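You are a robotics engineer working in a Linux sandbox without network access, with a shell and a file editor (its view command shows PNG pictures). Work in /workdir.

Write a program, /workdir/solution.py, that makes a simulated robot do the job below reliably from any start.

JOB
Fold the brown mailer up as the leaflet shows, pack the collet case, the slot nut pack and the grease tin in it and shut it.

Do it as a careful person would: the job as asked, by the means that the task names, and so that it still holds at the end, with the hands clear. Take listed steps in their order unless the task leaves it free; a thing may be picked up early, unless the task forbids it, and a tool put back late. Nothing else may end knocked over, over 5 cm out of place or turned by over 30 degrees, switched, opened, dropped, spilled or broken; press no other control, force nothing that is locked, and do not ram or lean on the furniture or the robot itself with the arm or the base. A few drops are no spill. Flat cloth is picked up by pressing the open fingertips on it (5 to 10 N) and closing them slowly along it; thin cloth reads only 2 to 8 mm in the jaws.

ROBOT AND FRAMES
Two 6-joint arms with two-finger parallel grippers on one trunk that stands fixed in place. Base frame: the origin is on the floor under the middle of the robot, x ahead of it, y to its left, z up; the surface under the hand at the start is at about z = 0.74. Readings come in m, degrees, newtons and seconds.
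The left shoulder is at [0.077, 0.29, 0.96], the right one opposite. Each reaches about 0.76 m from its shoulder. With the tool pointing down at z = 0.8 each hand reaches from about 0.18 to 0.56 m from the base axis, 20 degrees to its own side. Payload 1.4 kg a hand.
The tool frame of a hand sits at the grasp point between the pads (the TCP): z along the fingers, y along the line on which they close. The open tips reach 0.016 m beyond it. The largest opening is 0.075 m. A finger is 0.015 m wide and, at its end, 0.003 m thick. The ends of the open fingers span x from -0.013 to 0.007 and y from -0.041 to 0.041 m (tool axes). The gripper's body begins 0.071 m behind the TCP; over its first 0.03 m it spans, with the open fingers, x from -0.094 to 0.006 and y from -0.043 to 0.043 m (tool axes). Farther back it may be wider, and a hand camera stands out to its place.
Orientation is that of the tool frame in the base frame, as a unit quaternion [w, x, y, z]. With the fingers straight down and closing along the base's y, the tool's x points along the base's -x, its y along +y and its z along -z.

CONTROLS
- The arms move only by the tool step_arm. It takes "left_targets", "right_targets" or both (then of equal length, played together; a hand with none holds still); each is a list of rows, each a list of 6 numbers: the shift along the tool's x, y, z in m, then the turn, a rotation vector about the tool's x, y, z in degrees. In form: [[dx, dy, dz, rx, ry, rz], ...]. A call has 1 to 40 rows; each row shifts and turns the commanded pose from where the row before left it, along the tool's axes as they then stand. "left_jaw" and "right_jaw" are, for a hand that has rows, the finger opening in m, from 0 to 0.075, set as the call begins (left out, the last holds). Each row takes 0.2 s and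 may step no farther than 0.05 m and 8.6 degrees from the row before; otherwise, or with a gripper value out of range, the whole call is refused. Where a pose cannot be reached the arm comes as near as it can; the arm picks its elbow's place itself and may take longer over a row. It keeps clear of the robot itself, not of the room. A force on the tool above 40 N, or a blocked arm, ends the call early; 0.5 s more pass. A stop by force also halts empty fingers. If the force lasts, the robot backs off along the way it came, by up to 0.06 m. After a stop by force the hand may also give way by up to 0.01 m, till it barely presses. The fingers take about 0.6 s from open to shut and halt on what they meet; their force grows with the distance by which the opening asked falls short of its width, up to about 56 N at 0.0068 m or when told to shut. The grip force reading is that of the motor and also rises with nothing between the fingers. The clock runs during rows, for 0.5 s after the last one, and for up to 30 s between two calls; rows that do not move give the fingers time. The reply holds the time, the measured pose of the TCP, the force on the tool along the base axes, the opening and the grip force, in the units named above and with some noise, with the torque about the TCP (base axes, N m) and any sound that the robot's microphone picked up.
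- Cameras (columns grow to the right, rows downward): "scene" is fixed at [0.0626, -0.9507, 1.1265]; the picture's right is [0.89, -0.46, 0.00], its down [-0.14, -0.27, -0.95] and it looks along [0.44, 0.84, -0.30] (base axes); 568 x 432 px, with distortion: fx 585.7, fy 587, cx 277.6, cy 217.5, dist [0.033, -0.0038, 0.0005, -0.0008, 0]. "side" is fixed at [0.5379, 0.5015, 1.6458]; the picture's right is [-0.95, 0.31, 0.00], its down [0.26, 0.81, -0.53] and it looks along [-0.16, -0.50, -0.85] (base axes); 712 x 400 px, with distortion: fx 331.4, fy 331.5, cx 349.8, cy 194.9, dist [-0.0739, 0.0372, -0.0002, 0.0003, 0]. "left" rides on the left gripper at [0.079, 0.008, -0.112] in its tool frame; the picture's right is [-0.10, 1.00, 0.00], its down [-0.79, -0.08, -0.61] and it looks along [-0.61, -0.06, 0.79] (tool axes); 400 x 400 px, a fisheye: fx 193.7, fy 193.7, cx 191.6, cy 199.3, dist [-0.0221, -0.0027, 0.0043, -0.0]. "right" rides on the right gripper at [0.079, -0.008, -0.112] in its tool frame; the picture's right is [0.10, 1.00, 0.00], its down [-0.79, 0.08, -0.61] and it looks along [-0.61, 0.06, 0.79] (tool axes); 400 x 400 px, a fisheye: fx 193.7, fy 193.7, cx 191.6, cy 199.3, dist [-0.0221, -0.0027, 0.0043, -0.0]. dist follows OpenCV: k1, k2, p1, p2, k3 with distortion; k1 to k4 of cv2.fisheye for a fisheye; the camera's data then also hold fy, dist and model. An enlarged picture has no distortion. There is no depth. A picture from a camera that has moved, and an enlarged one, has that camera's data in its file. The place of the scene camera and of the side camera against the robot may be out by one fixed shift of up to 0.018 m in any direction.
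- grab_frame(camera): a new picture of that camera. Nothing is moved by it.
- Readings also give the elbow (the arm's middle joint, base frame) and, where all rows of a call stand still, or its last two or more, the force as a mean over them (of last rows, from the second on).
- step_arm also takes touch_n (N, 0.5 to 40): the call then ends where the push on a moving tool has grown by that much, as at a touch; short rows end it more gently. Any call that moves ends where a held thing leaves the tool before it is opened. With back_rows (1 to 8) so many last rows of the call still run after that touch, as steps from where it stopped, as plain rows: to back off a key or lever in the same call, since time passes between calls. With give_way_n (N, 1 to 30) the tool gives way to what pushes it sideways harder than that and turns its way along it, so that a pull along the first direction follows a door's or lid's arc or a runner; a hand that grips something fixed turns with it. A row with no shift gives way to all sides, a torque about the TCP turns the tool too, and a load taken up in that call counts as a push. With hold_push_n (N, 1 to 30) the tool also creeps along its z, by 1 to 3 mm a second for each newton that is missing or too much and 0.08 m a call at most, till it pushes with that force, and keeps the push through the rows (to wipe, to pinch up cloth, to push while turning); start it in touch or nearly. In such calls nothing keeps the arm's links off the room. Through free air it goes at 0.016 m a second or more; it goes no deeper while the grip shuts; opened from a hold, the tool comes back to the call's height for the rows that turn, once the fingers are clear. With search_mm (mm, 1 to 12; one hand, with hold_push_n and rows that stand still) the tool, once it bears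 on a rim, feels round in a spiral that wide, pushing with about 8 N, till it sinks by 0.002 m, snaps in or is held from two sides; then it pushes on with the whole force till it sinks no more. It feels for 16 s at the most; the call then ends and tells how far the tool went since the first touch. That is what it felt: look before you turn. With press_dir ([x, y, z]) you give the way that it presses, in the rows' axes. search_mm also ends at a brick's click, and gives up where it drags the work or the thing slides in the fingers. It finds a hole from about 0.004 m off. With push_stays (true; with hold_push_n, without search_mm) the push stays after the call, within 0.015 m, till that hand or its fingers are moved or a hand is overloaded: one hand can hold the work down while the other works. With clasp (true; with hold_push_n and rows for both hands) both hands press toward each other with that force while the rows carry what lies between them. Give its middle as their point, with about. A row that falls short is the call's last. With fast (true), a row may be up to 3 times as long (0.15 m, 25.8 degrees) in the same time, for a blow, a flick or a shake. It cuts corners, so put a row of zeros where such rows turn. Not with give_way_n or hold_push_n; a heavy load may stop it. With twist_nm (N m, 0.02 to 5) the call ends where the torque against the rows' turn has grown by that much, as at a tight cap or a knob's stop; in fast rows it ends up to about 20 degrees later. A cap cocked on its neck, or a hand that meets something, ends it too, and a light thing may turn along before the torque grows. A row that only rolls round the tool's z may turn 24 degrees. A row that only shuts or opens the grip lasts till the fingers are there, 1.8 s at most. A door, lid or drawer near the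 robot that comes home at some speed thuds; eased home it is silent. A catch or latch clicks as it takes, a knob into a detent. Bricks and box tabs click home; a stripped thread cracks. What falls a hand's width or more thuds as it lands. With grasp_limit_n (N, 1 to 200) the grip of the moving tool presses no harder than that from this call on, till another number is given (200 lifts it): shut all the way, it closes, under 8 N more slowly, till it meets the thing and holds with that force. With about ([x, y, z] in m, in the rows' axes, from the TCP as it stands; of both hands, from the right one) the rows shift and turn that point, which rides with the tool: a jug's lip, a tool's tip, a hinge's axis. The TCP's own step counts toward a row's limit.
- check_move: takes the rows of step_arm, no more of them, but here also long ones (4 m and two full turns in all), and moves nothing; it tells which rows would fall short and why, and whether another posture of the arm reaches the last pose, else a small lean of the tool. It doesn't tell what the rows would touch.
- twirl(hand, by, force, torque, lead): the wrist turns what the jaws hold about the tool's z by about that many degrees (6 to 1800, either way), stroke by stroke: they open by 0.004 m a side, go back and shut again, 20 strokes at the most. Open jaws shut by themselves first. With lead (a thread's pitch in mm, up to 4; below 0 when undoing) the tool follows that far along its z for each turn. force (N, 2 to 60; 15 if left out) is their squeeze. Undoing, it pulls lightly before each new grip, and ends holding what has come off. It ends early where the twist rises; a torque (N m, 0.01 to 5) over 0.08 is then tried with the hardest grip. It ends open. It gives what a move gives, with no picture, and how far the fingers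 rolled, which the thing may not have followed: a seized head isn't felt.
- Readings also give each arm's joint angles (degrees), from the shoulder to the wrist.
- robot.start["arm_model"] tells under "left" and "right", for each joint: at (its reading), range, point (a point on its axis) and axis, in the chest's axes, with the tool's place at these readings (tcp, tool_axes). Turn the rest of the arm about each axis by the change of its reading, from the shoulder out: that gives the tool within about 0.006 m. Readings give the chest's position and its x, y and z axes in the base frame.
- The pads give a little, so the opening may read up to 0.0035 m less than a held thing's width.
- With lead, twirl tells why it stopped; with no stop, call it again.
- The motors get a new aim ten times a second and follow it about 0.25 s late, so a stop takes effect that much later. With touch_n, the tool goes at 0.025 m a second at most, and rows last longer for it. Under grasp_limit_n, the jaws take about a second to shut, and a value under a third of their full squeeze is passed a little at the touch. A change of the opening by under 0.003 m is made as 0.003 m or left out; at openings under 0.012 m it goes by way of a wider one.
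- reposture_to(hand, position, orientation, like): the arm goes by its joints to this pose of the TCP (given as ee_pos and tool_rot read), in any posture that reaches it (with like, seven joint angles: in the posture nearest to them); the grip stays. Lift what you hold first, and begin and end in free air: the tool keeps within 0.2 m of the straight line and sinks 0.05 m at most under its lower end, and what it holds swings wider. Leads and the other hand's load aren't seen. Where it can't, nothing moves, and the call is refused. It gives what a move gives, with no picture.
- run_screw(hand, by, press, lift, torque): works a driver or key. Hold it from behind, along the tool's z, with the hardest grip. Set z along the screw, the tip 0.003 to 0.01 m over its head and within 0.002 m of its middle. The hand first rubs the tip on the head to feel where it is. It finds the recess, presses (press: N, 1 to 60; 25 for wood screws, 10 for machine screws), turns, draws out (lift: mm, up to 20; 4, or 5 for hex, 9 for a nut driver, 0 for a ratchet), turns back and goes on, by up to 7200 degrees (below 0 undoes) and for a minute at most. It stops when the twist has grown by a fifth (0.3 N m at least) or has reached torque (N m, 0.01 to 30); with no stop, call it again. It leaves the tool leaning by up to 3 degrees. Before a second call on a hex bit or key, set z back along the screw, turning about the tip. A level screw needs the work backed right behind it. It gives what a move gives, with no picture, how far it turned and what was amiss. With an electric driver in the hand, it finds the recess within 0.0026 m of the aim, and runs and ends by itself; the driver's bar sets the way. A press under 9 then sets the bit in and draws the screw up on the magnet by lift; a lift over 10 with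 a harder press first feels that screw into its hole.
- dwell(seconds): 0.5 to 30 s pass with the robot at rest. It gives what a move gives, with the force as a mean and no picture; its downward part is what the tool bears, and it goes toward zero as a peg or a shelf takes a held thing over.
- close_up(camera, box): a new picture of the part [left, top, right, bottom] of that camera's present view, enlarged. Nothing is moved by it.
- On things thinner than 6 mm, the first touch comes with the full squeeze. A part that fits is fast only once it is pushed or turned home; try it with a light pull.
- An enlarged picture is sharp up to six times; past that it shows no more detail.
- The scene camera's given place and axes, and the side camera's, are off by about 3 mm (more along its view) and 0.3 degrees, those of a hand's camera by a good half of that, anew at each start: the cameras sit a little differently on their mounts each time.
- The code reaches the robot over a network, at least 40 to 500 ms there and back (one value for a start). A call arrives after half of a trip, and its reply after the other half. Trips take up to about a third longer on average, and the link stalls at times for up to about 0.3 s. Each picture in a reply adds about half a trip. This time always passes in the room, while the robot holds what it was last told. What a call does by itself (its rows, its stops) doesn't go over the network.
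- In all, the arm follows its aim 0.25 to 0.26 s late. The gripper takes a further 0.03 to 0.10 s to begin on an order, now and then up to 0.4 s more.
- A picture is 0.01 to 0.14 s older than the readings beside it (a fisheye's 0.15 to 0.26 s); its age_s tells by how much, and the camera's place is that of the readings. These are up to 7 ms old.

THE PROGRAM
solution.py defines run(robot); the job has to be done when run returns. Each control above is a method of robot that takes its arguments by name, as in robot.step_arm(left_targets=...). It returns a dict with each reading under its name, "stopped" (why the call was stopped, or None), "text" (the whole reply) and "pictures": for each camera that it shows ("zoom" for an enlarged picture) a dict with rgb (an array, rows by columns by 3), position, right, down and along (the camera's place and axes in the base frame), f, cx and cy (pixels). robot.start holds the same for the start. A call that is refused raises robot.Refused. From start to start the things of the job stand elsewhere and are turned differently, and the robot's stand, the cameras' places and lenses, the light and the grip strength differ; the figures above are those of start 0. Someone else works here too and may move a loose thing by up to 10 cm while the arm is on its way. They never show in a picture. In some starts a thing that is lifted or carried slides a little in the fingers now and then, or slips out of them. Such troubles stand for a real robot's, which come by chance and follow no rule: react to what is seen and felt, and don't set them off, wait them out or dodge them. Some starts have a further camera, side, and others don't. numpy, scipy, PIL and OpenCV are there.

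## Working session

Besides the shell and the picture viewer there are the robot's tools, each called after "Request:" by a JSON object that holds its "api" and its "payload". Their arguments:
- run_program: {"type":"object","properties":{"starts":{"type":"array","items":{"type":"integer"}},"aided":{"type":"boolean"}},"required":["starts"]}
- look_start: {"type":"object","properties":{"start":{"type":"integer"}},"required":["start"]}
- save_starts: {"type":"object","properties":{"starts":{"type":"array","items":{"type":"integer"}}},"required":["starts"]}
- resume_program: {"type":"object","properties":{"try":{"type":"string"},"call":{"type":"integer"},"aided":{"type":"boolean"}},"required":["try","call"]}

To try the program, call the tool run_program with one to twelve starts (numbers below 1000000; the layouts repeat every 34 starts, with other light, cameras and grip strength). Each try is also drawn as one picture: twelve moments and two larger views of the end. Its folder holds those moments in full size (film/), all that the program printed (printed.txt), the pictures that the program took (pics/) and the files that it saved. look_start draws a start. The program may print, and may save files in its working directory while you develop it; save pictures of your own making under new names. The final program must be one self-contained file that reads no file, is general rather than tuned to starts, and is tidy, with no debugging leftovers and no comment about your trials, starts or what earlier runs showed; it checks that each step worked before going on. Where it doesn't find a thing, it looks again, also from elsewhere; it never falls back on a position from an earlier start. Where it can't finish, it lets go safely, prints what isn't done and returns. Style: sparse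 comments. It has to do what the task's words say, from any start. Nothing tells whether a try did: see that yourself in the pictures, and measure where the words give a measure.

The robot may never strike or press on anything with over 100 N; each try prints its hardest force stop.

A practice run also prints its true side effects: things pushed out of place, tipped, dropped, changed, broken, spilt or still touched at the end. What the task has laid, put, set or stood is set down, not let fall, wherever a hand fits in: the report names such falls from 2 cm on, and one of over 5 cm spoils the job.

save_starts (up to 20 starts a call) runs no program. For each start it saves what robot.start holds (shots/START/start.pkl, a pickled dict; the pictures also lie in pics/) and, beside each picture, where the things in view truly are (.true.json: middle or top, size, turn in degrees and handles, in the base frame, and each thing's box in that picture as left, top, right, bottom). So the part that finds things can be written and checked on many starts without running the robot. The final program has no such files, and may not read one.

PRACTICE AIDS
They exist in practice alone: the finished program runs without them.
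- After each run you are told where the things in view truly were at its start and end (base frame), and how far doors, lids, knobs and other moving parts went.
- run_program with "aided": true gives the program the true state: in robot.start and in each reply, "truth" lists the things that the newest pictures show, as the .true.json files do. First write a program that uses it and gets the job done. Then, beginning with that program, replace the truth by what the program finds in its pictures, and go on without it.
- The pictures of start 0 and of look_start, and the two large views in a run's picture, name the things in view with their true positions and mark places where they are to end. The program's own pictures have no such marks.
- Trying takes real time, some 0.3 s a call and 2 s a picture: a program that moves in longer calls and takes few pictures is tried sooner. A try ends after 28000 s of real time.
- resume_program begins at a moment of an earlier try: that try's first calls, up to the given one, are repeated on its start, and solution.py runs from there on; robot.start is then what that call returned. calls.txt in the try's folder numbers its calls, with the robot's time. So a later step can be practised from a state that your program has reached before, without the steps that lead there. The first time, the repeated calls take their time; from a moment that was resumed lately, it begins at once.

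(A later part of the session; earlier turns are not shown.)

```bash
cd /workdir; cat src/h_pack.py src/i_close.py src/j_main.py src/c_robot.py
```

```text
# ---------------------------------------------------------------- packing
class Packer(Folder):
    def over_berth(self, thing, height, u=None, back=0, push=0):
        R = self.axes @ Ry(thing.tilt) @ askew(180, 0, -90, DIP)
        place = self.centre + self.axes @ (thing.berth[0] if u is None else u, thing.berth[1] - back, height)
        return Pose(place, R, self.grasp(thing, place, 0, DIP).at, -push * UP)

    def stow(self, thing):
        """Fetch a thing and set it down in its berth."""
        held = self.pick_up(thing, (DIP,), self.arms, 45)
        if not held:
            return self.park(thing, self.work_area, self.work_area)
        rig, arm, floor = self.rig, held[0], 3 + thing.size[1] / 2 * abs(sin(thing.tilt))
        try:
            self.travel({arm: self.over_berth(thing, 50, -190 * arm.side, 12)})
            self.carry(arm, thing, self.over_berth(thing, 78, -160 * arm.side, 12), self.over_berth(thing, 76, back=12),
                       self.over_berth(thing, 62, back=3), self.over_berth(thing, 40), speed=70)
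        except Trouble as trouble:
            print(f'carrying the {thing.name}: {trouble}')
            with suppress(Trouble):
                rig.move(arm, self.over_berth(thing, 80, -190 * arm.side, 12), speed=60)
            self.put_down(arm, thing, DIP)
            return self.find(thing, arm)
        with suppress(Trouble):
            rig.settle(arm)
            rig.move(arm, self.over_berth(thing, floor + 10), speed=50, rest=0)
            rig.move(arm, self.over_berth(thing, floor), self.over_berth(thing, floor, push=3), speed=25)
        tell(self, 'down', arm, self.over_berth(thing, 0).at * [1, arm.side, 1])
        rig.move(arm, self.over_berth(thing, floor), jaw=thing.size[1] + 6, rest=3)
        rig.move(arm, self.over_berth(thing, 40), self.over_berth(thing, 70, back=8), speed=60, rest=0)
        rig.move(arm, self.over_berth(thing, 90, -190 * arm.side, 20))
        thing.place = None

    def pack(self):
        for thing in self.things:
            self.attempt(f'packing the {thing.name}', lambda: self.stow(thing), None, lambda: thing.place is None, 5)
            tell(self, str(where(self)))


# ---------------------------------------------------------------- shutting
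class Closer(Packer):
    def both(self, pose, *stages, **options):
        return self.rig.lines({arm: [pose(arm, *stage) for stage in stages] for arm in self.rig.arms}, **options)

    def on_lid(self, arm, lid, push=0., gap=0, draw=0., along=50, u=30):
        """Fingertips on the outside of the lid."""
        return self.on_panel(arm, 'lid', {'back': 90, 'lid': lid}, (u, 107 + along, -4 - gap), lean(165, 42, 175), CORNER, A([0, draw, push]), True)

    def on_flap(self, lid, tuck, push=0., gap=0, draw=0.):
        """The left fingertips on the outside of the tuck flap, as square to it as the wrist allows."""
        R = Rx(np.clip(lid + tuck - 90, -22, 42)) @ lean(180, np.interp(tuck, (0, 50), (36, 24)), 180)
        return self.on_panel(self.left, 'tuck', {'back': 90, 'lid': lid, 'tuck': tuck}, (-35, 246, -2.5 - gap + .5 * push), R, CORNER, A([0, draw, push]), True)

    def shim(self, arm, out=0, height=0, push=0):
        """Shut fingers laid across the top of a side wall, under the wing."""
        return self.at(arm, (-85 - out, -40, 59.5 + height), aim(Rz(15) @ Ry(22) @ ALONG, A([0, -1, 0])), TIP - UP * 9, -push * UP)

    def tuck_wings(self):
        """Each hand pinches a wing, turns it in and tips the lid, which comes to rest on the right fingers."""
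        rig, (L, R), back, start = self.rig, self.rig.arms, self.angles['back'], self.angles.get('lid', 0)

        def pose(arm, lid, wing, draw=0, out=0, aside=0, skew=54):
            way = A([cos(skew), -sin(skew), 0])
            pose = self.on_panel(arm, 'wingL', {'back': back, 'lid': lid, 'wingL': wing}, (-108, 180, -aside) - unit((1, -1, 0)) * out, aim(way, A([0, -1, 0])))
            pose.push += self.axes @ Rx(lid) @ A([0, -.9, -.6]) * draw
            return pose

        def let_go(arm):
            rig.move(arm, pose(arm, 40, 87), jaw=18, rest=3)
            rig.move(arm, pose(arm, 39, 87, 0, 30, 0, 58), pose(arm, 25, 80, 0, 45, 50, 62), speed=60)

        self.travel({arm: pose(arm, start, 0, 0, 60) for arm in rig.arms}, {arm: 36 for arm in rig.arms})
        self.both(pose, (start, 0), speed=60)
        for arm in rig.arms:
            rig.settle(arm)
        self.both(pose, (start, 0), jaws={arm: 0 for arm in rig.arms}, rest=4)
        tell(self, 'pinched', L)
        tell(self, 'pinched', R)
        self.both(pose, (start, 30), (3, 60), (6, 91, .6), speed=60)
        tell(self, 'over', L)
        self.both(pose, (14, 91, 1), (41, 91, 1), speed=40)
        tell(self, 'tipped', L)
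        rig.wait(4)
        rig.lines({R: [pose(R, 41, 90, 2)], L: [pose(L, 40, 88)]}, speed=40)
        let_go(L)
        rig.swing({L: self.at(L, (-150, -10, 190), lean(172, 40, 180), CORNER)}, {L: 0})
        rig.move(L, self.on_flap(38, 0, 0, 22), self.on_flap(38, 0), speed=60, rest=0)
        rig.lines({R: [pose(R, 41, 88)], L: [self.on_flap(41, 2, 1.8)]}, speed=25)
        let_go(R)
        tell(self, 'off', L, CORNER)
        rig.swing({R: self.shim(R, 70, 40)}, {R: 0})
        rig.move(R, self.shim(R, 30, 4), speed=60)
        rig.settle(R)
        rig.move(R, self.shim(R, 0, 3), self.shim(R), self.shim(R, 0, 0, 6), speed=30)
        tell(self, 'shim', R, TIP - UP * 9)

    def tuck_flap(self):
        """Bend the flap against the shim, then hold it bent while the other hand presses the lid down."""
        rig, (L, R) = self.rig, self.rig.arms

        def through(*steps):
            for step in steps:
                rig.move(L, self.on_flap(*step), speed=35)
                tell(self, f'{step} {np.round((self.on_flap(*step).place - self.centre) @ self.axes)}', L, CORNER)

        through((51, 2, 3), (51, 12, 6.2, 0, .8), (51, 25, 6.5, 0, .8), (51, 40, 6.5, 0, .5), (51, 70, 6.2), (51, 82, 5.7, 0, .6))
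        rig.move(R, self.shim(R), self.shim(R, 5, 3), self.shim(R, 50, 10), speed=40)
        tell(self, 'unshim', L, CORNER)
        rig.swing({R: self.at(R, (-150, 40, 125), lean(165, 42, 175), CORNER)})
        rig.move(R, self.on_lid(R, 50, 0, 20), self.on_lid(R, 50), speed=60)
        for lid, tuck, press in ((52, 86, 3), (53, 100, 5), (55, 111, 6), (62, 111, 6.5), (68, 108, 6.5), (72, 105, 6.5)):
            rig.lines({L: [self.on_flap(lid, tuck, 5.5)], R: [self.on_lid(R, lid, press, 0, 1)]}, speed=30)
            tell(self, f'{lid} {tuck}', L, CORNER)
        rig.move(L, self.on_flap(72, 103), self.on_flap(66, 100, 0, 25), self.on_flap(60, 90, 0, 60), speed=40)
        tell(self, 'off', R, CORNER)
        for step in ((80, 8), (90, 12), (90, 20)):
            rig.move(R, self.on_lid(R, *step), speed=30)
            tell(self, f'{step}', R, CORNER)
        rig.wait(8)
        rig.move(R, self.on_lid(R, 90), self.on_lid(R, 90, 0, 50), speed=30)
        tell(self, 'off')

    def shut(self):
        self.tuck_wings()
        self.tuck_flap()
        self.inspect({'lid': (90, 8), 'tuck': (90, 20), 'wingL': (90, 0), 'wingR': (90, 0)})


def run(robot):
    job = Closer(robot)
    steps = {'finding the mailer': job.survey, 'bringing it into place': job.arrange, 'raising the front wall': job.fold_front,
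             'raising the back wall': job.fold_back, 'folding the ears in': job.fold_ears, 'rolling the side walls in': job.fold_sides,
             'packing the things': job.pack, 'shutting the lid': job.shut}
    try:
        for what, step in list(steps.items()):
            step()
            del steps[what]
        print('The mailer is folded, packed and shut.')
    except (Trouble, robot.Refused) as trouble:
        print(f'Stopped: {trouble}. Not done: {", ".join(steps)}.')
        with suppress(Trouble, robot.Refused):
            job.back_off()


# ---------------------------------------------------------------- the arms
BACKLASH = A([.16, .04, 0, .03, .08, .03])
SAG = A([0, .04, .085, .34, .3, 0]) * 9.8e-3
BENCH = A([380, 0, 0.])
TIP = A([0, 0, 16.])
NO_FORCE = np.zeros(3)


def true_pose(side, q, way, fix):
    """Where the tool is at joint readings q; fix holds the offsets of the joints and of the base."""
    p, R, points, axes = forward(side, q)
    weight = np.zeros(6)
    for centre, kg, last in (((points[1] + points[2]) / 2, 1.5, 2), ((points[2] + points[3]) / 2, 1., 3),
                             (points[4], .8, 4), (p - R @ [30, 0, 90], .6, 6)):
        lever = centre - points[:last]
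        weight[:last] += kg * (axes[:last, 1] * lever[:, 0] - axes[:last, 0] * lever[:, 1])
    p, R = forward(side, q + fix[:6] + SAG * weight - BACKLASH * way)[:2]
    tilt = rot(fix[9:12])
    return BENCH + tilt @ (p - BENCH) + fix[6:9], tilt @ R


class Arm:
    """One arm: its calibration, its joint friction and the pose last commanded."""

    def __init__(self, name, side, reading):
        self.name, self.side = name, side
        self.fix = np.zeros(18)
        self.lag = {1: A([.22, .55, .55, .3, .55, .43]), -1: A([.22, 1.05, .3, .65, .38, .5])}
        self.way = np.zeros(6)
        self.read(reading)
        (p, R), picture = self.shown, reading['pictures'][name]
        self.mount = R.T @ (A(picture['position']) * 1000 - TABLE - p), R.T @ np.c_[picture['right'], picture['down'], picture['along']]
        self.jaw, self.adrift, self.gentle = self.width, False, False
        self.reset()

    def read(self, reading):
        w, x, y, z = reading[self.name + '_tool_rot']
        self.shown = A(reading[self.name + '_ee_pos']) * 1000 - TABLE, Rotation.from_quat([x, y, z, w]).as_matrix()
        self.q = inverse(self.side, *self.shown)
        self.width, self.squeeze = reading[self.name + '_width'] * 1000, reading[self.name + '_gripper_force']
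        self.force = A(reading.get(self.name + '_mean force', reading[self.name + '_wrist_force']))

    def reset(self):
        self.sent, self.goal, self.trim = self.shown, self.q, np.zeros(6)
        self.push = NO_FORCE

    def pose(self, q=None):
        return true_pose(self.side, self.q if q is None else q, self.way, self.fix)

    def point(self, at=TIP):
        p, R = self.pose()
        return p + R @ at

    def solve(self, p, R):
        """Joint readings at which the tool truly has this pose."""
        pa, Ra = p, R
        for _ in range(3):
            q = inverse(self.side, pa, Ra)
            pt, Rt = self.pose(q)
            pa, Ra = pa + p - pt, R @ Rt.T @ Ra
        return inverse(self.side, pa, Ra)

    def row(self, q, at=TIP, push=NO_FORCE):
        """Command that brings the joints to q against their friction, while the tool point pushes."""
        step = q - self.goal
        turned = (abs(step) > .06) & (np.sign(step) != self.way)
        self.way = np.where(turned, np.sign(step), self.way)
        self.trim = np.where(turned, 0, self.trim)
        self.goal, self.push = q, push
        p, R, points, axes = forward(self.side, q)
        load = np.cross(axes, p + R @ at - points) @ push / STIFFNESS
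        lead = np.where(self.way > 0, self.lag[1], self.lag[-1]) * self.way
        return forward(self.side, np.clip(q + load + lead + self.trim, LOW - 1, HIGH + 1))[:2]

    def learn_lag(self):
        """After a move through free air, see how far each joint trails its command."""
        behind = (inverse(self.side, *self.sent) - self.q) * self.way
        for way, lag in self.lag.items():
            lag += np.where(self.way == way, np.clip(behind - lag, -.6, .6) * .25, 0)


class Pose:
    """The tool point `at` (tool axes) at `place` with orientation R, pushing with `push` newtons."""

    def __init__(self, place, R, at=TIP, push=NO_FORCE):
        self.place, self.R, self.at, self.push = A(place, float), R, A(at, float), A(push, float)

    def tool(self):
        return self.place - self.R @ self.at, self.R


class Rig:
    """Both arms, moved along true world poses."""

    def __init__(self, robot):
        self.robot = robot
        self.left, self.right = Arm('left', LEFT, robot.start), Arm('right', RIGHT, robot.start)
        self.arms = self.left, self.right
        self.reading = robot.start
        self.clicks = 0

    def call(self, control, **arguments):
        reply = getattr(self.robot, control)(**arguments)
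        if 'left_ee_pos' in reply:
            self.reading = reply
            self.clicks += sum(line.count('click') for line in reply['text'].split('\n') if 'heard' in line)
            for arm in self.arms:
                arm.read(reply)
        return reply

    def send(self, poses, jaws=None, squeeze=None):
        """Play lists of commanded poses, one list for each arm; `squeeze` limits the grip until the jaws are next set."""
        poses, options = {arm: list(seq) for arm, seq in poses.items()}, {}
        count = max(map(len, poses.values()))
        rows, path = {arm: [] for arm in poses}, {arm: [arm.sent] for arm in poses}
        for i in range(count):
            steps = {arm: (path[arm][-1], seq[min(i, len(seq) - 1)]) for arm, seq in poses.items()}
            n = max(1 + int(max(np.linalg.norm(p - p0) / 48, np.linalg.norm(rotvec(R0.T @ R)) / 8.3))
                    for (p0, R0), (p, R) in steps.values())
            for arm, ((p0, R0), (p, R)) in steps.items():
                turn = rotvec(R0.T @ R) / n
                for k in range(1, n + 1):
                    rows[arm].append(np.r_[path[arm][-1][1].T @ (p - p0) / n / 1000, turn].tolist())
                    path[arm].append((p0 + (p - p0) * k / n, R0 @ rot(turn * k)))
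        for arm, jaw in (jaws or {}).items():
            arm.jaw = float(np.clip(jaw, 0, 75))
            options[arm.name + '_jaw'] = arm.jaw / 1000
            if arm.gentle or squeeze:
                options['grasp_limit_n'], arm.gentle = squeeze or 200, bool(squeeze)
        for first in range(0, max(map(len, rows.values())), 40):
            targets = {arm.name + '_targets': seq[first:first + 40] for arm, seq in rows.items()}
            reply = self.call('step_arm', **targets, **options)
            short = re.search(r'out of reach.*?row (\d+)', reply['text'])
            if reply['stopped'] or short:
                for arm in self.arms if reply['stopped'] else poses:
                    arm.reset()
                    arm.adrift = True
                    if not reply['stopped']:
                        arm.sent = path[arm][first + int(short[1]) - 1]
                raise Trouble(reply['stopped'] or 'a pose is out of reach')
        for arm in poses:
            arm.sent = path[arm][-1]
        for arm in poses:
            if np.linalg.norm(arm.pose(arm.goal)[0] - arm.pose()[0]) > 25 + 6 * np.linalg.norm(arm.push):
                arm.adrift = True
                if np.linalg.norm(arm.force) < 3:
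                    arm.reset()
                raise Trouble(f'the {arm.name} hand is not where it was sent')

    def lines(self, paths, speed=100, jaws=None, rest=1, squeeze=None):
        """Straight lines through each arm's waypoints, in step, at `speed` mm a second."""
        rows = {arm: [] for arm in paths}
        last = {arm: (*arm.pose(arm.goal), arm.push) for arm in paths}
        for goals in zip(*paths.values()):
            legs, n = {}, 1
            for arm, goal in zip(paths, goals):
                p0, R0, push0 = last[arm]
                start, turn = p0 + R0 @ goal.at, rotvec(R0.T @ goal.R)
                legs[arm], last[arm] = (goal, start, R0, turn, push0), (*goal.tool(), goal.push)
                n = max(n, 1 + int(max(np.linalg.norm(goal.place - start) / (speed * .2),
                                       np.linalg.norm(turn) / min(6, 2 + speed / 25),
                                       np.linalg.norm(goal.push - push0) / (.8 + .25 * np.linalg.norm(push0)))))
            for arm, (goal, start, R0, turn, push0) in legs.items():
                for s in np.arange(1, n + 1) / n:
                    R = R0 @ rot(turn * s)
                    q = arm.solve(start + (goal.place - start) * s - R @ goal.at, R)
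                    if min((q - LOW).min(), (HIGH - q).min()) < -4:
                        raise Trouble(f'the {arm.name} arm cannot reach')
                    rows[arm].append(arm.row(q, goal.at, push0 + (goal.push - push0) * s))
        self.send({arm: seq + seq[-1:] * rest for arm, seq in rows.items()}, jaws, squeeze)

    def move(self, arm, *waypoints, jaw=None, **options):
        self.lines({arm: waypoints}, jaws=None if jaw is None else {arm: jaw}, **options)

    def swing(self, goals, jaws=None, rest=1):
        """Joint-wise move through free air to one pose for each arm."""
        def rows(arm):
            q0, (p, R) = arm.goal, goals[arm].tool()
            q1 = arm.solve(p, R)
            n = 1 + int(max(abs(q1 - q0).max() / 7, np.linalg.norm(p - arm.pose(q0)[0]) / 35))
            way = [arm.row(q0 + (q1 - q0) * s) for s in np.arange(1, n + 1) / n]
            return way + way[-1:] * rest

        self.send({arm: rows(arm) for arm in goals}, jaws)
        for arm in goals:
            if arm.adrift and np.linalg.norm(arm.force) < 15:
                self.resync(arm)
                self.send({arm: rows(arm)})

    def resync(self, arm):
        """After a stop the robot's command is only roughly known: set it outright, in free air."""
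        p, R = arm.shown
        x, y, z, w = Rotation.from_matrix(R).as_quat()
        with suppress(self.robot.Refused):
            reply = self.call('reposture_to', hand=arm.name, position=((p + TABLE + UP * 8) / 1000).tolist(),
                              orientation=[w, x, y, z], like=np.insert(arm.q, 2, 0).tolist())
            arm.reset()
            if not reply['stopped']:
                arm.sent, arm.adrift = (p + UP * 8, R), False

    def settle(self, arm, within=1.):
        """Take out what joint friction has left of the error, in free air."""
        for _ in range(3):
            goal = arm.goal
            error = goal - arm.q
            if np.linalg.norm(arm.pose(goal)[0] - arm.pose()[0]) < within or abs(error).max() > 3:
                return
            short = np.sign(error) == arm.way
            arm.trim = arm.trim + np.where(short, error, 0)
            arm.goal = np.where(short | (abs(error) < .12), goal, arm.q)
            self.send({arm: [arm.row(goal)] * 2})

    def grip(self, arm, jaw, rows=4):
        self.send({arm: [arm.sent] * rows}, {arm: jaw})

    def wait(self, seconds):
        self.call('dwell', seconds=seconds)
```

```bash
cd /workdir; cat src/d_vision.py src/b_model.py; cat dev/aid.py
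```

```text
# ---------------------------------------------------------------- seeing
def climb(score, x, steps, halvings=4):
    """Pattern search for the highest score."""
    x = A(x, float)
    best = score(x)
    for moves in np.diag(A(steps, float))[np.flatnonzero(steps)] * .5 ** np.arange(halvings)[:, None, None]:
        for _ in range(8):
            before = best
            for move in (*moves, *-moves):
                value = score(x + move)
                if value > best:
                    x, best = x + move, value
            if best == before:
                break
    return x, best


def trace(outline, spacing):
    """Points along a closed outline, each with its outward normal."""
    points = []
    for a, b in zip(A(outline, float), np.roll(outline, -1, 0)):
        n = 1 + int(np.linalg.norm(b - a) / spacing)
        points += [(*(a + (b - a) * k / n), *unit((b - a)[::-1] * (1, -1)), k > 0) for k in range(n)]
    return A(points)


class View:
    """A hand camera's picture: its true pose, and its pixels sorted by colour."""

    def __init__(self, arm, picture):
        self.arm, self.q, self.way, self.lens = arm, arm.q, arm.way, picture
        self.eye, self.axes = self.pose(arm.fix)
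        rgb = picture['rgb'].astype('f4')
        self.warmth = rgb[..., 0] - rgb[..., 1]
        r, g, b = np.log(cv2.GaussianBlur(rgb, (0, 0), .7) + 8).transpose(2, 0, 1)
        red, blue, light = r - g, b - g, g - 4.5
        mat = (red < -.36) & (blue < -.03) & (g > 3.6)
        if mat.sum() > 2000:
            red, blue, light = red - np.median(red[mat]) - .52, blue - np.median(blue[mat]) - .23, g - np.median(g[mat])
        self.mat = (red < -.33) & (blue < -.05) & (light > -1.1)
        self.green = (red < -.13) & (blue < -.07) & (light > -1.1)
        self.card = (red > .05) & (red < .42) & (blue < -.13) & (light > -.9)
        self.colours = {'red': (red > .5) & (light > -1.3), 'blue': (blue > .13) & (red < -.1),
                        'white': (abs(red) < .13) & (abs(blue + .03) < .12) & (light > .22)}
        self.mailer = self.card.astype('f4') - self.green

    def pose(self, fix):
        p, R = true_pose(self.arm.side, self.q, self.way, fix)
        return p + R @ (self.arm.mount[0] + fix[12:15]), R @ rot(fix[15:]) @ self.arm.mount[1]

    def pixels(self, points, nudge=np.zeros(6)):
        """Columns and rows at which world points appear, with the camera shifted and turned by `nudge`."""
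        p = (points - self.eye - nudge[:3]) @ (rot(nudge[3:]) @ self.axes)
        r = np.hypot(p[..., 0], p[..., 1]) + 1e-9
        t, k = np.minimum(np.arctan2(r, p[..., 2]), 1.3), self.lens['dist']
        scale = t * np.polyval([*k[::-1], 1], t * t) / r
        return p[..., :2] * scale[..., None] * (self.lens['f'], self.lens['fy']) + (self.lens['cx'], self.lens['cy'])

    def sample(self, image, pixels):
        return map_coordinates(image.astype('f4'), (pixels[..., 1], pixels[..., 0]), order=1)

    def stencil(self, polygons):
        mask = np.zeros(self.card.shape, 'u1')
        for polygon in polygons:
            cv2.fillPoly(mask, [(polygon * 16).astype('i4')], 1, shift=4)
        return mask

    def overlap(self, image, polygons):
        return image[self.stencil(polygons) > 0].sum()


RIMS = [trace(PANELS[name][3], 7) for name in NAMES]
OWNER = np.repeat(np.arange(len(NAMES)), [len(rim) for rim in RIMS])
CUTS = np.cumsum([len(rim) for rim in RIMS])[:-1]
RIM = np.vstack(RIMS)
# Corners, the thumb notch and the tabs give no clean edge.
CLEAN = (RIM[:, 4] > 0) & ~((abs(RIM[:, 0]) < 14) & (RIM[:, 1] < -100)) & ~((abs(RIM[:, 0]) > 203) & (abs(abs(RIM[:, 1]) - 27.5) < 14))
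FACES = A([np.c_[RIM[:, :2] - RIM[:, 2:4] * inset, np.full(len(RIM), z)] for inset, z in ((0, HALF), (0, -HALF), (3, 0))])


def rims(state):
    """Points round every panel (both faces, and a little inside) for x, y, yaw and the crease angles."""
    turns, shifts = map(A, zip(*panel_frames(dict(zip(CREASES, state[3:]))).values()))
    return (np.einsum('nij,knj->kni', turns[OWNER], FACES) + shifts[OWNER]) @ Rz(state[2]).T + (*state[:2], 0)


def panels(pixels):
    return np.split(pixels[0], CUTS) + np.split(pixels[1], CUTS)


def find_edges(view, pixels, reach):
    """Rim points on the silhouette, their normals, and how far out along these the card meets green."""
    along = np.roll(pixels[0], -1, 0) - pixels[0]
    normal = along[:, ::-1] * (1, -1) / (np.linalg.norm(along, axis=1)[:, None] + 1e-9)
    depth = (pixels * normal).sum(2)
    normal *= np.where(depth[0] + depth[1] > 2 * depth[2], 1, -1)[:, None]
    face = (pixels[:2] * normal).sum(2).argmax(0)
    point = pixels[face, np.arange(len(face))]
    stencil = view.stencil(panels(pixels))
    index = np.flatnonzero(CLEAN & (view.sample(stencil, point + 2.5 * normal) + view.sample(stencil, point + 5 * normal) < .1))
    offsets = np.arange(-reach - 2.5, reach + 2.6, .5)
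    line = point[index, None] + normal[index, None] * offsets[:, None]
    warmth, card, green = (view.sample(image, line) for image in (view.warmth, view.card, view.green))
    drop = (warmth[:, 3:-7] - warmth[:, 7:-3]) * (card[:, :-10] > .5) * (green[:, 10:] > .5)
    row, at = np.arange(len(index)), drop[:, 1:-1].argmax(1) + 1
    before, peak, after = (drop[row, at + k] for k in (-1, 0, 1))
    found = peak > 7
    offset = offsets[5 + at] + .25 * np.clip((before - after) / np.minimum(before - 2 * peak + after, -1e-6), -1, 1)
    return (face[index[found]], index[found]), normal[index[found]], offset[found]


def fit_edges(views, draw, x, prior, spread, reaches=(8, 5, 3, 2, 2)):
    """Bend the parameters x, of which draw() gives the rim pixels in each view, to the edges seen."""
    x, free = A(x, float), np.flatnonzero(spread)
    stiff = 1 / A(spread, float)[free] ** 2
    for reach in reaches:
        pixels, moved = draw(x), [draw(x + step) for step in np.eye(len(x))[free] * .1]
        slopes, offsets = [], []
        for k, view in enumerate(views):
            pick, normal, offset = find_edges(view, pixels[k], reach)
            slopes.append(A([((m[k][pick] - pixels[k][pick]) * normal).sum(1) / .1 for m in moved]).T)
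            offsets.append(offset)
        J, offset, step = np.vstack(slopes), np.concatenate(offsets), np.zeros(len(free))
        for _ in range(8):
            weight = (4 / reach) ** 2 / (1 + ((offset - J @ step) / (reach / 5)) ** 2)
            information = (J.T * weight) @ J + np.diag(stiff)
            step = np.linalg.solve(information, (J.T * weight) @ offset + stiff * (prior - x)[free])
        x[free] += step
    return x, information, int((abs(offset - J @ step) < .7).sum())


def misfit(views, pixels):
    """Share of the drawn mailer that shows green."""
    drawn = [cv2.erode(view.stencil(panels(p)), np.ones((4, 4))) > 0 for view, p in zip(views, pixels)]
    green, card = (sum(image[mask].sum() for image, mask in zip(images, drawn))
                   for images in ([v.green for v in views], [v.card for v in views]))
    return green / (green + card + 1)


def fit_mailer(views, guess, spread, before):
    """The mailer's state that best explains the views, and the share of it that they contradict."""
    def draw(state):
        points = rims(state)
        return [view.pixels(points) for view in views]

    def score(state):
        fit = sum(view.overlap(view.mailer, panels(pixels)) for view, pixels in zip(views, draw(state)))
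        return fit - 8 * (((state - guess) / np.maximum(spread, 1)) ** 2).sum()

    steps = np.where(spread >= 4, spread, 0)
    state = climb(score, guess, steps * (np.arange(len(guess)) < 3), 2)[0]
    # A crease that was worked may have stayed as it was, or got only part of the way.
    guess = guess.copy()
    for k in np.flatnonzero((abs(guess - before) > 25) & (steps > 0)):
        angles, scores = np.linspace(guess[k], before[k], 5), []
        for angle in angles:
            guess[k] = state[k] = angle
            scores.append(score(state) - 100 * bool(scores))
        guess[k] = state[k] = angles[np.argmax(scores)]
    state = fit_edges(views, draw, climb(score, state, steps, 3)[0], guess, spread)[0]
    return state, misfit(views, draw(state))


def fit_camera(view, points):
    """Shift and turn that bring a view into line with the flat mailer, and their information matrix."""
    def draw(nudge):
        return [view.pixels(points, nudge)]

    nudge = climb(lambda x: view.overlap(view.mailer, panels(draw(x)[0])), np.zeros(6), (0, 0, 12, 3, 3, 3), 3)[0]
    nudge, information, count = fit_edges([view], draw, nudge, np.zeros(6), (25, 25, 25, 6, 6, 6), (14, 10, 6, 4, 3, 2, 2))
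    return nudge, information, count > 50 and misfit([view], draw(nudge)) < .04


def calibrate(views, state):
    """Find each arm's offsets, and the flat mailer's place, from views of it; returns the views that agree."""
    points, sights, arms = rims(state), [], list(dict.fromkeys(view.arm for view in views))
    for view in views:
        nudge, information, good = fit_camera(view, points)
        if good:
            scatter = np.linalg.inv(information) + np.diag([.5] * 3 + [.08] * 3) ** 2
            sights.append((view, view.eye + nudge[:3], rot(nudge[3:]) @ view.axes, np.linalg.inv(np.linalg.cholesky(scatter))))
    spread = np.r_[[60, 60, 15], np.tile([1.5] * 5 + [3, 4, 4, 8] + [1] * 3 + [2] * 3 + [.25] * 3, len(arms))]
    middle = A([*state[:2], 0])

    def errors(x):
        fixes, turn, out = dict(zip(arms, x[3:].reshape(-1, 18))), Rz(x[2]), []
        for view, eye, axes, weight in sights:
            p, R = view.pose(fixes[view.arm])
            error = weight @ np.r_[turn.T @ (p - middle - (*x[:2], 0)) + middle - eye, rotvec(turn.T @ R @ axes.T)]
            out.append(error / (1 + error @ error / 30) ** .25)
        return np.concatenate([*out, x / spread])

    fit = least_squares(errors, np.r_[np.zeros(3), np.concatenate([arm.fix for arm in arms])], x_scale=spread, max_nfev=20)
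    for arm, fix in zip(arms, fit.x[3:].reshape(-1, 18)):
        arm.fix = fix
    for view in views:
        view.eye, view.axes = view.pose(view.arm.fix)
    state[:3] += fit.x[:3]
    return [sight[0] for sight, error in zip(sights, fit.fun[:6 * len(sights)].reshape(-1, 6)) if error @ error < 40]


CELL = 5
GRID = np.stack(np.meshgrid(np.arange(0, 950., CELL), np.arange(-950, 750., CELL), [0.], indexing='ij'), -1)[:, :, 0]


def cells(points):
    return np.rint((points - GRID[0, 0])[..., :2] / CELL).astype('i4')


def plan_view(views, images, height=0):
    """The sum of one image of each view, as seen from above at that height."""
    return sum(view.sample(image, view.pixels(GRID + UP * height)) for view, image in zip(views, images))


def find_flat_mailer(views):
    seen = np.pad(plan_view(views, [view.card * 1. - view.mat for view in views]), 55).astype('f4')
    best = -np.inf, None
    for yaw in range(0, 360, 6):
        state = np.r_[0, 0, yaw, np.zeros(len(CREASES))]
        shape = np.zeros((111, 111), 'f4')
        for outline in np.split(rims(state)[0], CUTS):
            cv2.fillPoly(shape, [(outline[:, 1::-1] / CELL + 55.5).astype('i4')], 1)
        shape -= .5 * (cv2.dilate(shape, np.ones((9, 9))) - shape)
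        match = cv2.matchTemplate(seen, shape, cv2.TM_CCORR)
        if match.max() > best[0]:
            state[:2] = GRID.reshape(-1, 3)[match.argmax(), :2]
            best = match.max(), state
    return best[1]


class Bench:
    """The table's edges, the wall behind it, and the leaflet that leans back on its stand."""
    SHEET = A([(193 * up, y, 265 * up) for up in np.linspace(0, 1, 33) for y in np.linspace(-420, 0, 42)])

    def __init__(self, views):
        mat = plan_view(views, [view.mat for view in views]) > .3 + .1 * len(views)
        x, y, _ = GRID[cv2.morphologyEx(mat.astype('u1'), cv2.MORPH_OPEN, np.ones((5, 5))) > 0].T
        if len(x) < 2000:
            raise Trouble('the table is not in sight')
        self.near, self.wall = np.percentile(x, (.3, 99.7))
        self.right, self.left = np.percentile(y, (.1, 99.8))
        paper = [view.colours['white'] + .4 * view.card - view.green for view in views]

        def score(place):
            sheet, normal, total = self.SHEET @ Rz(place[2]).T + (*place[:2], 0), Rz(place[2]) @ (-.81, 0, .59), 0
            for view, image in zip(views, paper):
                rays = sheet - view.eye
                total += view.sample(image, view.pixels(sheet)) @ (abs(rays @ normal) / (np.linalg.norm(rays, axis=1) + 30) ** 3)
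            return total

        first = max(((self.wall - depth, y, 0) for depth in (280, 220) for y in range(-450, 100, 60)), key=score)
        place = climb(score, first, (24, 24, 8))[0]
        self.corner, self.axes = A([*place[:2], 0]), Rz(place[2])

    def off_leaflet(self, points):
        depth, along, z = np.moveaxis((points - self.corner) @ self.axes, -1, 0)
        outside = A([(.73 * z - depth) * .81, abs(along + 210) - 210, z - 270])
        return np.linalg.norm(np.maximum(outside, 0), axis=0) + np.minimum(outside.max(0), 0)

    def room(self, points):
        """Distance of each point from the leaflet, the wall, and the door frame past the table's left end."""
        depth, short = self.wall - points[..., 0], self.left + 45 - points[..., 1]
        door = np.hypot(np.maximum(depth - 120, 0), np.maximum(short, 0))
        return np.minimum.reduce([self.off_leaflet(points), depth, door])

    def on_table(self, points, margin=0):
        x, y = points[..., 0], points[..., 1]
        return (x > self.near + margin) & (x < self.wall - margin) & (y < self.left - margin) & (y > self.right + margin)


class Thing:
    """One of the things to pack: its looks, where it lies, and its berth in the mailer."""

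    def __init__(self, name, colour, size, berth, tilt):
        self.name, self.colour, self.size, self.berth, self.tilt = name, colour, A(size, float), berth, tilt
        self.round = size[0] == size[1]
        self.radius = size[0] / 2 if self.round else np.hypot(*size[:2]) / 2
        self.place, self.yaw = None, 0.
        outline = [(cos(a), sin(a)) for a in range(0, 360, 20)] if self.round else [(1, 1), (-1, 1), (-1, -1), (1, -1)]
        self.corners = A([(x / 2, y / 2, z) for z in (1, .66 * self.round) for x, y in outline]) * self.size

    def points(self):
        top = self.corners[:len(self.corners) // 2]
        return np.linspace(top, np.roll(top, 1, 0), 1 if self.round else 6).reshape(-1, 3) * (1, 1, .7) @ Rz(self.yaw).T + self.place

    def outline(self, view, x, y, yaw):
        return cv2.convexHull(view.pixels(self.corners @ Rz(yaw).T + (x, y, 0)).astype('f4'))[:, 0]

    def search(self, views, allowed):
        """Roughly where its colour shows as a patch of its own size, if anywhere."""
        def share(image, width):
            return cv2.blur(image, (width // CELL, width // CELL))

        def seen(images):
            return plan_view(views, images, self.size[2])

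        bright = seen([view.green | view.card | np.any(list(view.colours.values()), 0) for view in views]) + .3
        own, blue = (seen([view.colours[colour] for view in views]) / bright for colour in (self.colour, 'blue'))
        score = share(own, 45) - share(own, 105) - (self.colour != 'blue') * 3 * share(blue, 55)
        score[~allowed] = 0
        self.place = GRID.reshape(-1, 3)[score.argmax()] if score.max() > .07 else None

    def refine(self, views):
        """Fit its outline; False if it is not where it was thought to be."""
        images = [np.any(list(view.colours.values()), 0) + 1. * view.colours[self.colour] - 2 * (view.mat | view.card) for view in views]

        def score(x):
            return sum(view.overlap(image, [self.outline(view, *x)]) for view, image in zip(views, images))

        turns = (0,) if self.round else (0, 45, 90, 135)
        x, best = max((climb(score, (*self.place[:2], self.yaw + turn), (8, 8, 0 if self.round else 16), 5) for turn in turns), key=lambda fit: fit[1])
        masks = [view.stencil([self.outline(view, *x)]) > 0 for view in views]
        own, other = (sum(image[mask].sum() for image, mask in zip(images, masks))
                      for images in ([v.colours[self.colour] for v in views], [v.mat | v.card for v in views]))
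        if own < 20 or own < 1.5 * other:
            return False
        self.place, self.yaw = A([*x[:2], 0]), x[2]
        return True


# ---------------------------------------------------------------- the mailer
# Its frame: u along the length, v toward the lid, z up. L is the end with u < 0.
def _mirror(outline):
    return [(-u, v) for u, v in outline[::-1]]


def _both(outline):
    return outline + _mirror(outline)


def _panels():
    ear = [(90, 57), (136.5, 57), (140, 60.5), (140, 88.5), (115.5, 102.6), (90, 105)]
    wing = [(82, 108.5), (95, 111), (104, 118), (114, 131), (125.8, 154), (125.8, 189), (82, 204.5)]
    panels = {
        'base': (None, (0, 0), (0, 1), _both([(93.2, -54), (93.2, 54)])),
        'front': ('base', (0, -54), (0, -1), _both([(90, -106.6), (90, -54)])),
        'back': ('base', (0, 54), (0, 1), _both([(90, 54), (90, 107.1)])),
        'lid': ('back', (0, 107.1), (0, 1), _both([(82, 107.1), (82, 211.7)])),
        'tuck': ('lid', (0, 211.7), (0, 1), _both([(77.3, 211.7), (77.3, 240), (74, 248), (68, 254.5), (56, 257.3)]))}
    for end, s in (('L', -1), ('R', 1)):
        for name, parent, crease, outline in (
                ('front ear', 'front', 90, [(u, -v) for u, v in ear[::-1]]),
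                ('back ear', 'back', 90, ear),
                ('wing', 'lid', 82, wing),
                ('outer', 'base', 93.2, [(93.2, -55.3), (146.3, -55.3), (146.3, 55.3), (93.2, 55.3)]),
                ('top', 'outer' + end, 146.3, [(146.3, -52), (153.1, -51.6), (153.1, 51.6), (146.3, 52)]),
                ('inner', 'top' + end, 153.1, [(153.1, -51.6), (204.2, -48.3), (204.2, 48.3), (153.1, 51.6)])):
            panels[name + end] = parent, (crease * s, 0), (s, 0), outline if s > 0 else _mirror(outline)
    return panels


# name: parent, point on the crease, way from the crease to the free edge, outline
PANELS = _panels()
NAMES = list(PANELS)
CREASES = NAMES[1:]
HALF = 1.5


def panel_frames(angles):
    """Rotation and shift that take each panel's flat (u, v, 0) into the mailer's frame."""
    frames = {'base': (np.eye(3), UP * HALF)}
    for name in CREASES:
        parent, (u, v), (du, dv), _ = PANELS[name]
        R, t = frames[parent]
        turn, p = rot(A([dv, -du, 0]) * angles.get(name, 0.)), A([u, v, 0.])
        frames[name] = R @ turn, t + R @ (p - turn @ p)
    return frames


# ---------------------------------------------------------------- practice aids
import pickle, json, time
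np.set_printoptions(precision=1, suppress=True, linewidth=200)
SHORT = {'front wall': 'front', 'back wall': 'back', 'lid': 'lid', 'tuck flap': 'tuck'}
for _w, _e in (('left', 'L'), ('right', 'R')):
    SHORT.update({f'{_w} front ear': 'front ear' + _e, f'{_w} back ear': 'back ear' + _e, f'{_w} lid wing': 'wing' + _e,
                  f'{_w} outer wall': 'outer' + _e, f'{_w} wall top': 'top' + _e, f'{_w} inner wall': 'inner' + _e})
def true_state(reading):
    th = {t['name']: t for t in reading.get('truth', [])}; m = th.get('brown mailer')
    ang = {SHORT[n[13:]]: t['now'] for n, t in th.items() if 'now' in t and n[13:] in SHORT}
    if m is None: return None, None, ang, th
    c = A(m['centre']) * 1000 - TABLE; yaw = m['yaw']; fr = panel_frames(ang); num = 0
    for n, t in th.items():
        k = SHORT.get(n[13:])
        if k and 'pivot' in t and k[:3] in ('out', 'top') and (k[0] == 'o' or 'outer' + k[-1] in ang):
            R, s = fr[k]; l = R @ [*PANELS[k][1], 0] + s; d = A(t['pivot']) * 1000 - TABLE - c
            num += complex(d[0], d[1]) * complex(l[0], l[1]).conjugate()
    if abs(num) > 1e4: yaw = yaw + np.clip(wrap(np.degrees(np.angle(num)) - yaw), -.5, .5)
    B = Rz(yaw); loc = lambda n, k: (A(th['brown mailer ' + n][k]) * 1000 - TABLE - A([c[0], c[1], 0])) @ B
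    for w, sg in (('back', 1), ('front', -1)):
        for e in ('left', 'right'):
            if w not in ang and f'brown mailer {e} {w} ear' in th:
                a = A(th[f'brown mailer {e} {w} ear']['axis']) @ B * (1 if e == 'left' else -1); ang[w] = np.degrees(np.arctan2(a[2] * sg, a[1]))
    for e in ('left', 'right'):
        if f'brown mailer {e} lid wing' in th:
            a = A(th[f'brown mailer {e} lid wing']['axis']) @ B * (1 if e == 'left' else -1); tot = np.degrees(np.arctan2(a[2], a[1]))
            if 'back' in ang and 'lid' not in ang: ang['lid'] = wrap(tot - ang['back'])
            if 'lid' in ang and 'back' not in ang: ang['back'] = wrap(tot - ang['lid'])
    return c, yaw, dict(sorted(ang.items(), key=lambda i: NAMES.index(i[0]))), th
def tell(job, tag='', arm=None, at=TIP, last={}):
    c, yaw, ang, th = true_state(job.rig.reading); s = ''
    if arm is not None: s = f' at {job.local(arm, A(at, float)).round().astype(int)} F {(-arm.force @ job.axes * [arm.side, 1, 1]).round().astype(int)} w{arm.width:.1f}'
    print(f'[{job.rig.n}] {tag}{s} |', '' if c is None else f'{c[0]:.0f},{c[1]:.0f} y{yaw:.1f} t{th["brown mailer"]["tilt"]}',
          ' '.join(f"{k.replace('front ear', 'fe').replace('back ear', 'be')}={v:.0f}" for k, v in ang.items() if abs(v - last.get(k, 0)) > 1.2)); last.update({k: v for k, v in ang.items() if abs(v - last.get(k, 0)) > 1.2})
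def see(job):
    c, yaw, ang, th = true_state(job.rig.reading)
    if c is not None: job.centre, job.axes = A([c[0], c[1], 0]), Rz(yaw)
    job.angles.update(ang)
    for t in job.things:
        if t.name in th: t.place, t.yaw = (A(th[t.name]['centre']) * 1000 - TABLE) * [1, 1, 0], th[t.name]['yaw']
def where(job):
    c, yaw, ang, th = true_state(job.rig.reading); c, B = (job.centre, job.axes) if c is None else (c * [1, 1, 0], Rz(yaw))
    return {t.name[:4]: ((((A(th[t.name]['centre']) * 1000 - TABLE) - c) @ B).round().astype(int).tolist(), th[t.name]['tilt']) for t in job.things if t.name in th}
_call = Rig.call
def _counted(self, control, **k):
    r = _call(self, control, **k); self.n += 1
    if r.get('stopped'): print(f'  [{self.n}] stopped:', r['stopped'][:110])
    odd = [l for l in r.get('text', '').split('\n') if l.strip() and not l.startswith(('t:', 'left_', 'right_', 'chest', 'left joints allow', 'right joints allow', 'truth', 'stops so far'))]
    if odd and control not in ('close_up', 'grab_frame') and not r.get('stopped'): print(f'  [{self.n}] text:', ' / '.join(odd).replace('out of reach, approached as far as the arm can', 'short')[:200])
    snd = [l for l in r.get('text', '').split('\n') if re.search('click|sound|thud|hear', l)]
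    if snd and r.get('stopped'): print(f'  [{self.n}] SOUND', snd[0][:100])
    self.bad += bool(r.get('stopped') or 'out of reach' in r.get('text', ''))
    if self.bad > 14: raise SystemExit
    return r
Rig.call = _counted; Rig.n = 0; Rig.bad = 0
def snap(job, cam='scene', P=(0, 30, 50), half=170, name=None):
    c = job.cams.get(cam) or job.cams['scene']; cam = cam if cam in job.cams else 'scene'
    d = (job.centre + job.axes @ A(P, float) + TABLE) / 1000 - c['position']; z = d @ c['along']
    x = d @ c['right'] / z * c['f'] + c['cx']; y = d @ c['down'] / z * c['f'] + c['cy']; r = half / 1000 / z * c['f']; H, W = c['rgb'].shape[:2]
    im = job.rig.call('close_up', camera=cam, box=[int(max(0, x - r)), int(max(0, y - r * .75)), int(min(W, x + r)), int(min(H, y + r * .75))])['pictures']['zoom']['rgb']
    job.snaps.append(cv2.putText(cv2.resize(im, (480, 360), interpolation=cv2.INTER_AREA), f'{job.rig.n} {name or ""}', (4, 16), 0, .55, (255, 255, 0), 1))
    S = job.snaps + [job.snaps[0] * 0] * (-len(job.snaps) % 3)
    cv2.imwrite('snaps.png', np.vstack([np.hstack(S[i:i + 3]) for i in range(0, len(S), 3)])[..., ::-1])
def save(job, tag):
    d = dict(arms=[a.__dict__ for a in job.arms], things=[t.__dict__ for t in job.things], bench=job.bench.__dict__, n=job.rig.n, cams=job.cams,
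             rest={k: v for k, v in job.__dict__.items() if k in ('state', 'work_area', 'gauge', 'slips')})
    pickle.dump(d, open(f'state_{tag}.pkl', 'wb')); print(f'== saved {tag} at call {job.rig.n} t={job.rig.reading["t"]:.0f}')
def begin(robot, run=None, tag=None):
    st = robot.start
    if run: robot.start = pickle.load(open('/workdir/shots/9/start.pkl', 'rb'))
    job = Closer(robot); job.snaps = []; job.gauge = np.zeros(3); job.cams = {k: v for k, v in st.get('pictures', {}).items() if k in ('scene', 'side')}
    if run:
        d = pickle.load(open(f'/workdir/runs/{run}/state_{tag}.pkl', 'rb')); job.rig.n = d['n']; job.cams = d['cams']; job.rig.reading = robot.start = st
        for o, v in zip([*job.arms, *job.things], d['arms'] + d['things']): o.__dict__.update(v)
        job.bench = Bench.__new__(Bench); job.bench.__dict__.update(d['bench']); job.__dict__.update(d['rest']); job.locate(job.state); job.choose_stations()
        if 'left_ee_pos' in st:
            for a in job.arms: a.read(st)
    return job
def compare(job, tag='seen'):
    c, yaw, ang, th = true_state(job.rig.reading)
    if c is None: return print(f'[{job.rig.n}] {tag}', job.state[:3], {k: round(v) for k, v in job.angles.items() if abs(v) > 3})
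    e = job.state[:3] - (*c[:2], yaw); e[2] = wrap(e[2])
    print(f'[{job.rig.n}] {tag} {job.state[:3]} err {e}', ' '.join(f"{k.replace('front ear', 'fe').replace('back ear', 'be')}={v:.0f}/{job.angles[k]:.0f}" for k, v in ang.items() if abs(v - job.angles[k]) > 3))
def spy(cls, name, after):
    f = getattr(cls, name)
    def g(self, *a, **k):
        r = f(self, *a, **k); after(self, r, *a); return r
    setattr(cls, name, g)
def _found(job, r, t, arm=None):
    th = true_state(job.rig.reading)[3]
    if arm and t.name in th: print(f'[{job.rig.n}] {t.name[:6]} {t.place[:2]} err {t.place[:2] - A(th[t.name]["centre"][:2]) * 1000} {0 if t.round else wrap(2 * (t.yaw - th[t.name]["yaw"])) / 2:.0f}')
spy(Job, 'inspect', lambda job, r, *a: compare(job)); spy(Mover, 'find', _found)
spy(Mover, 'drag', lambda job, r, c, d, p: tell(job, f'drag {c[0][:, :2].round().astype(int).tolist()} {d} {p[0]} -> {p[-1]}'))
def zoom(job, arm, P, half, size=720):
    c = job.rig.call('grab_frame', camera=arm.name)['pictures'][arm.name]
    d = (job.centre + job.axes @ A(P, float) + TABLE) / 1000 - c['position']; x, y, z = d @ c['right'], d @ c['down'], d @ c['along']
    r = np.hypot(x, y); th = np.arctan2(r, z); u, v = c['cx'] + c['f'] * th * x / r, c['cy'] + c['f'] * th * y / r; h = half / 1000 / np.linalg.norm(d) * c['f']
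    im = job.rig.call('close_up', camera=arm.name, box=[int(max(0, u - h)), int(max(0, v - h)), int(min(400, u + h)), int(min(400, v + h))])['pictures']['zoom']
    job.zooms = getattr(job, 'zooms', []) + [cv2.resize(im['rgb'], (size, size))]; cv2.imwrite('zooms.png', np.hstack(job.zooms)[..., ::-1]); return im
STAGES = dict(s='survey', a='arrange', f='fold_front', b='fold_back', e='fold_ears', w='fold_sides', p='pack', z='shut')
def play(robot, stages='safbewpz', run=None, tag=None, fresh=True):
    import traceback
    job = begin(robot, run, tag)
    try:
        if run and fresh:
            for a in job.arms: a.reset(); a.adrift = True
            job.inspect()
        for k in stages:
            getattr(job, STAGES[k])()
            if k == 's': compare(job); job.choose_stations(); print('stations', *(s.goal for s in job.stations))
            save(job, k)
    except Exception as e:
        print('FAILED', repr(e), [(f.name, f.lineno) for f in traceback.extract_tb(e.__traceback__)][1:]); tell(job)
    except SystemExit: print('too many stops')
    sys.stdout.flush(); open('log.txt', 'w').write(''.join(LOG)); _print(''.join(LOG[-3:])[-400:])
    return job
import sys, builtins, io
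LOG = []; _print = builtins.print
def print(*a, **k):
    b = io.StringIO(); _print(*a, **k, file=b); LOG.append(b.getvalue()); open('log.txt', 'a').write(b.getvalue())
def follow(job, base={}):
    c, yaw, ang, th = true_state(job.rig.reading); now = A([c[0], c[1], yaw]); base.setdefault('d', job.state[:3] - now)
    job.locate(np.r_[now + base['d'], job.state[3:]])
def fine(job, arm, tag):
    ang = true_state(job.rig.reading)[2]; e = END[arm.side]; o, t, i = (ang.get(k + e, np.nan) for k in SIDE)
    u = -93.2 - 53.1 * cos(o) - 6.8 * cos(o + t) - 54.4 * cos(o + t + i); z = 1.5 + 53.1 * sin(o) + 6.8 * sin(o + t) + 54.4 * sin(o + t + i)
    print(f'[{job.rig.n}] {tag} at {job.local(arm).round().astype(int)} Fz{-arm.force[2]:.0f} w{arm.width:.1f} g{job.rig.reading[arm.name + "_gripper_force"]} | {o} {t} {i} tab {u:.2f} {z:.2f} f{ang.get("front", 0):.0f} b{ang.get("back", 0):.0f}')
```

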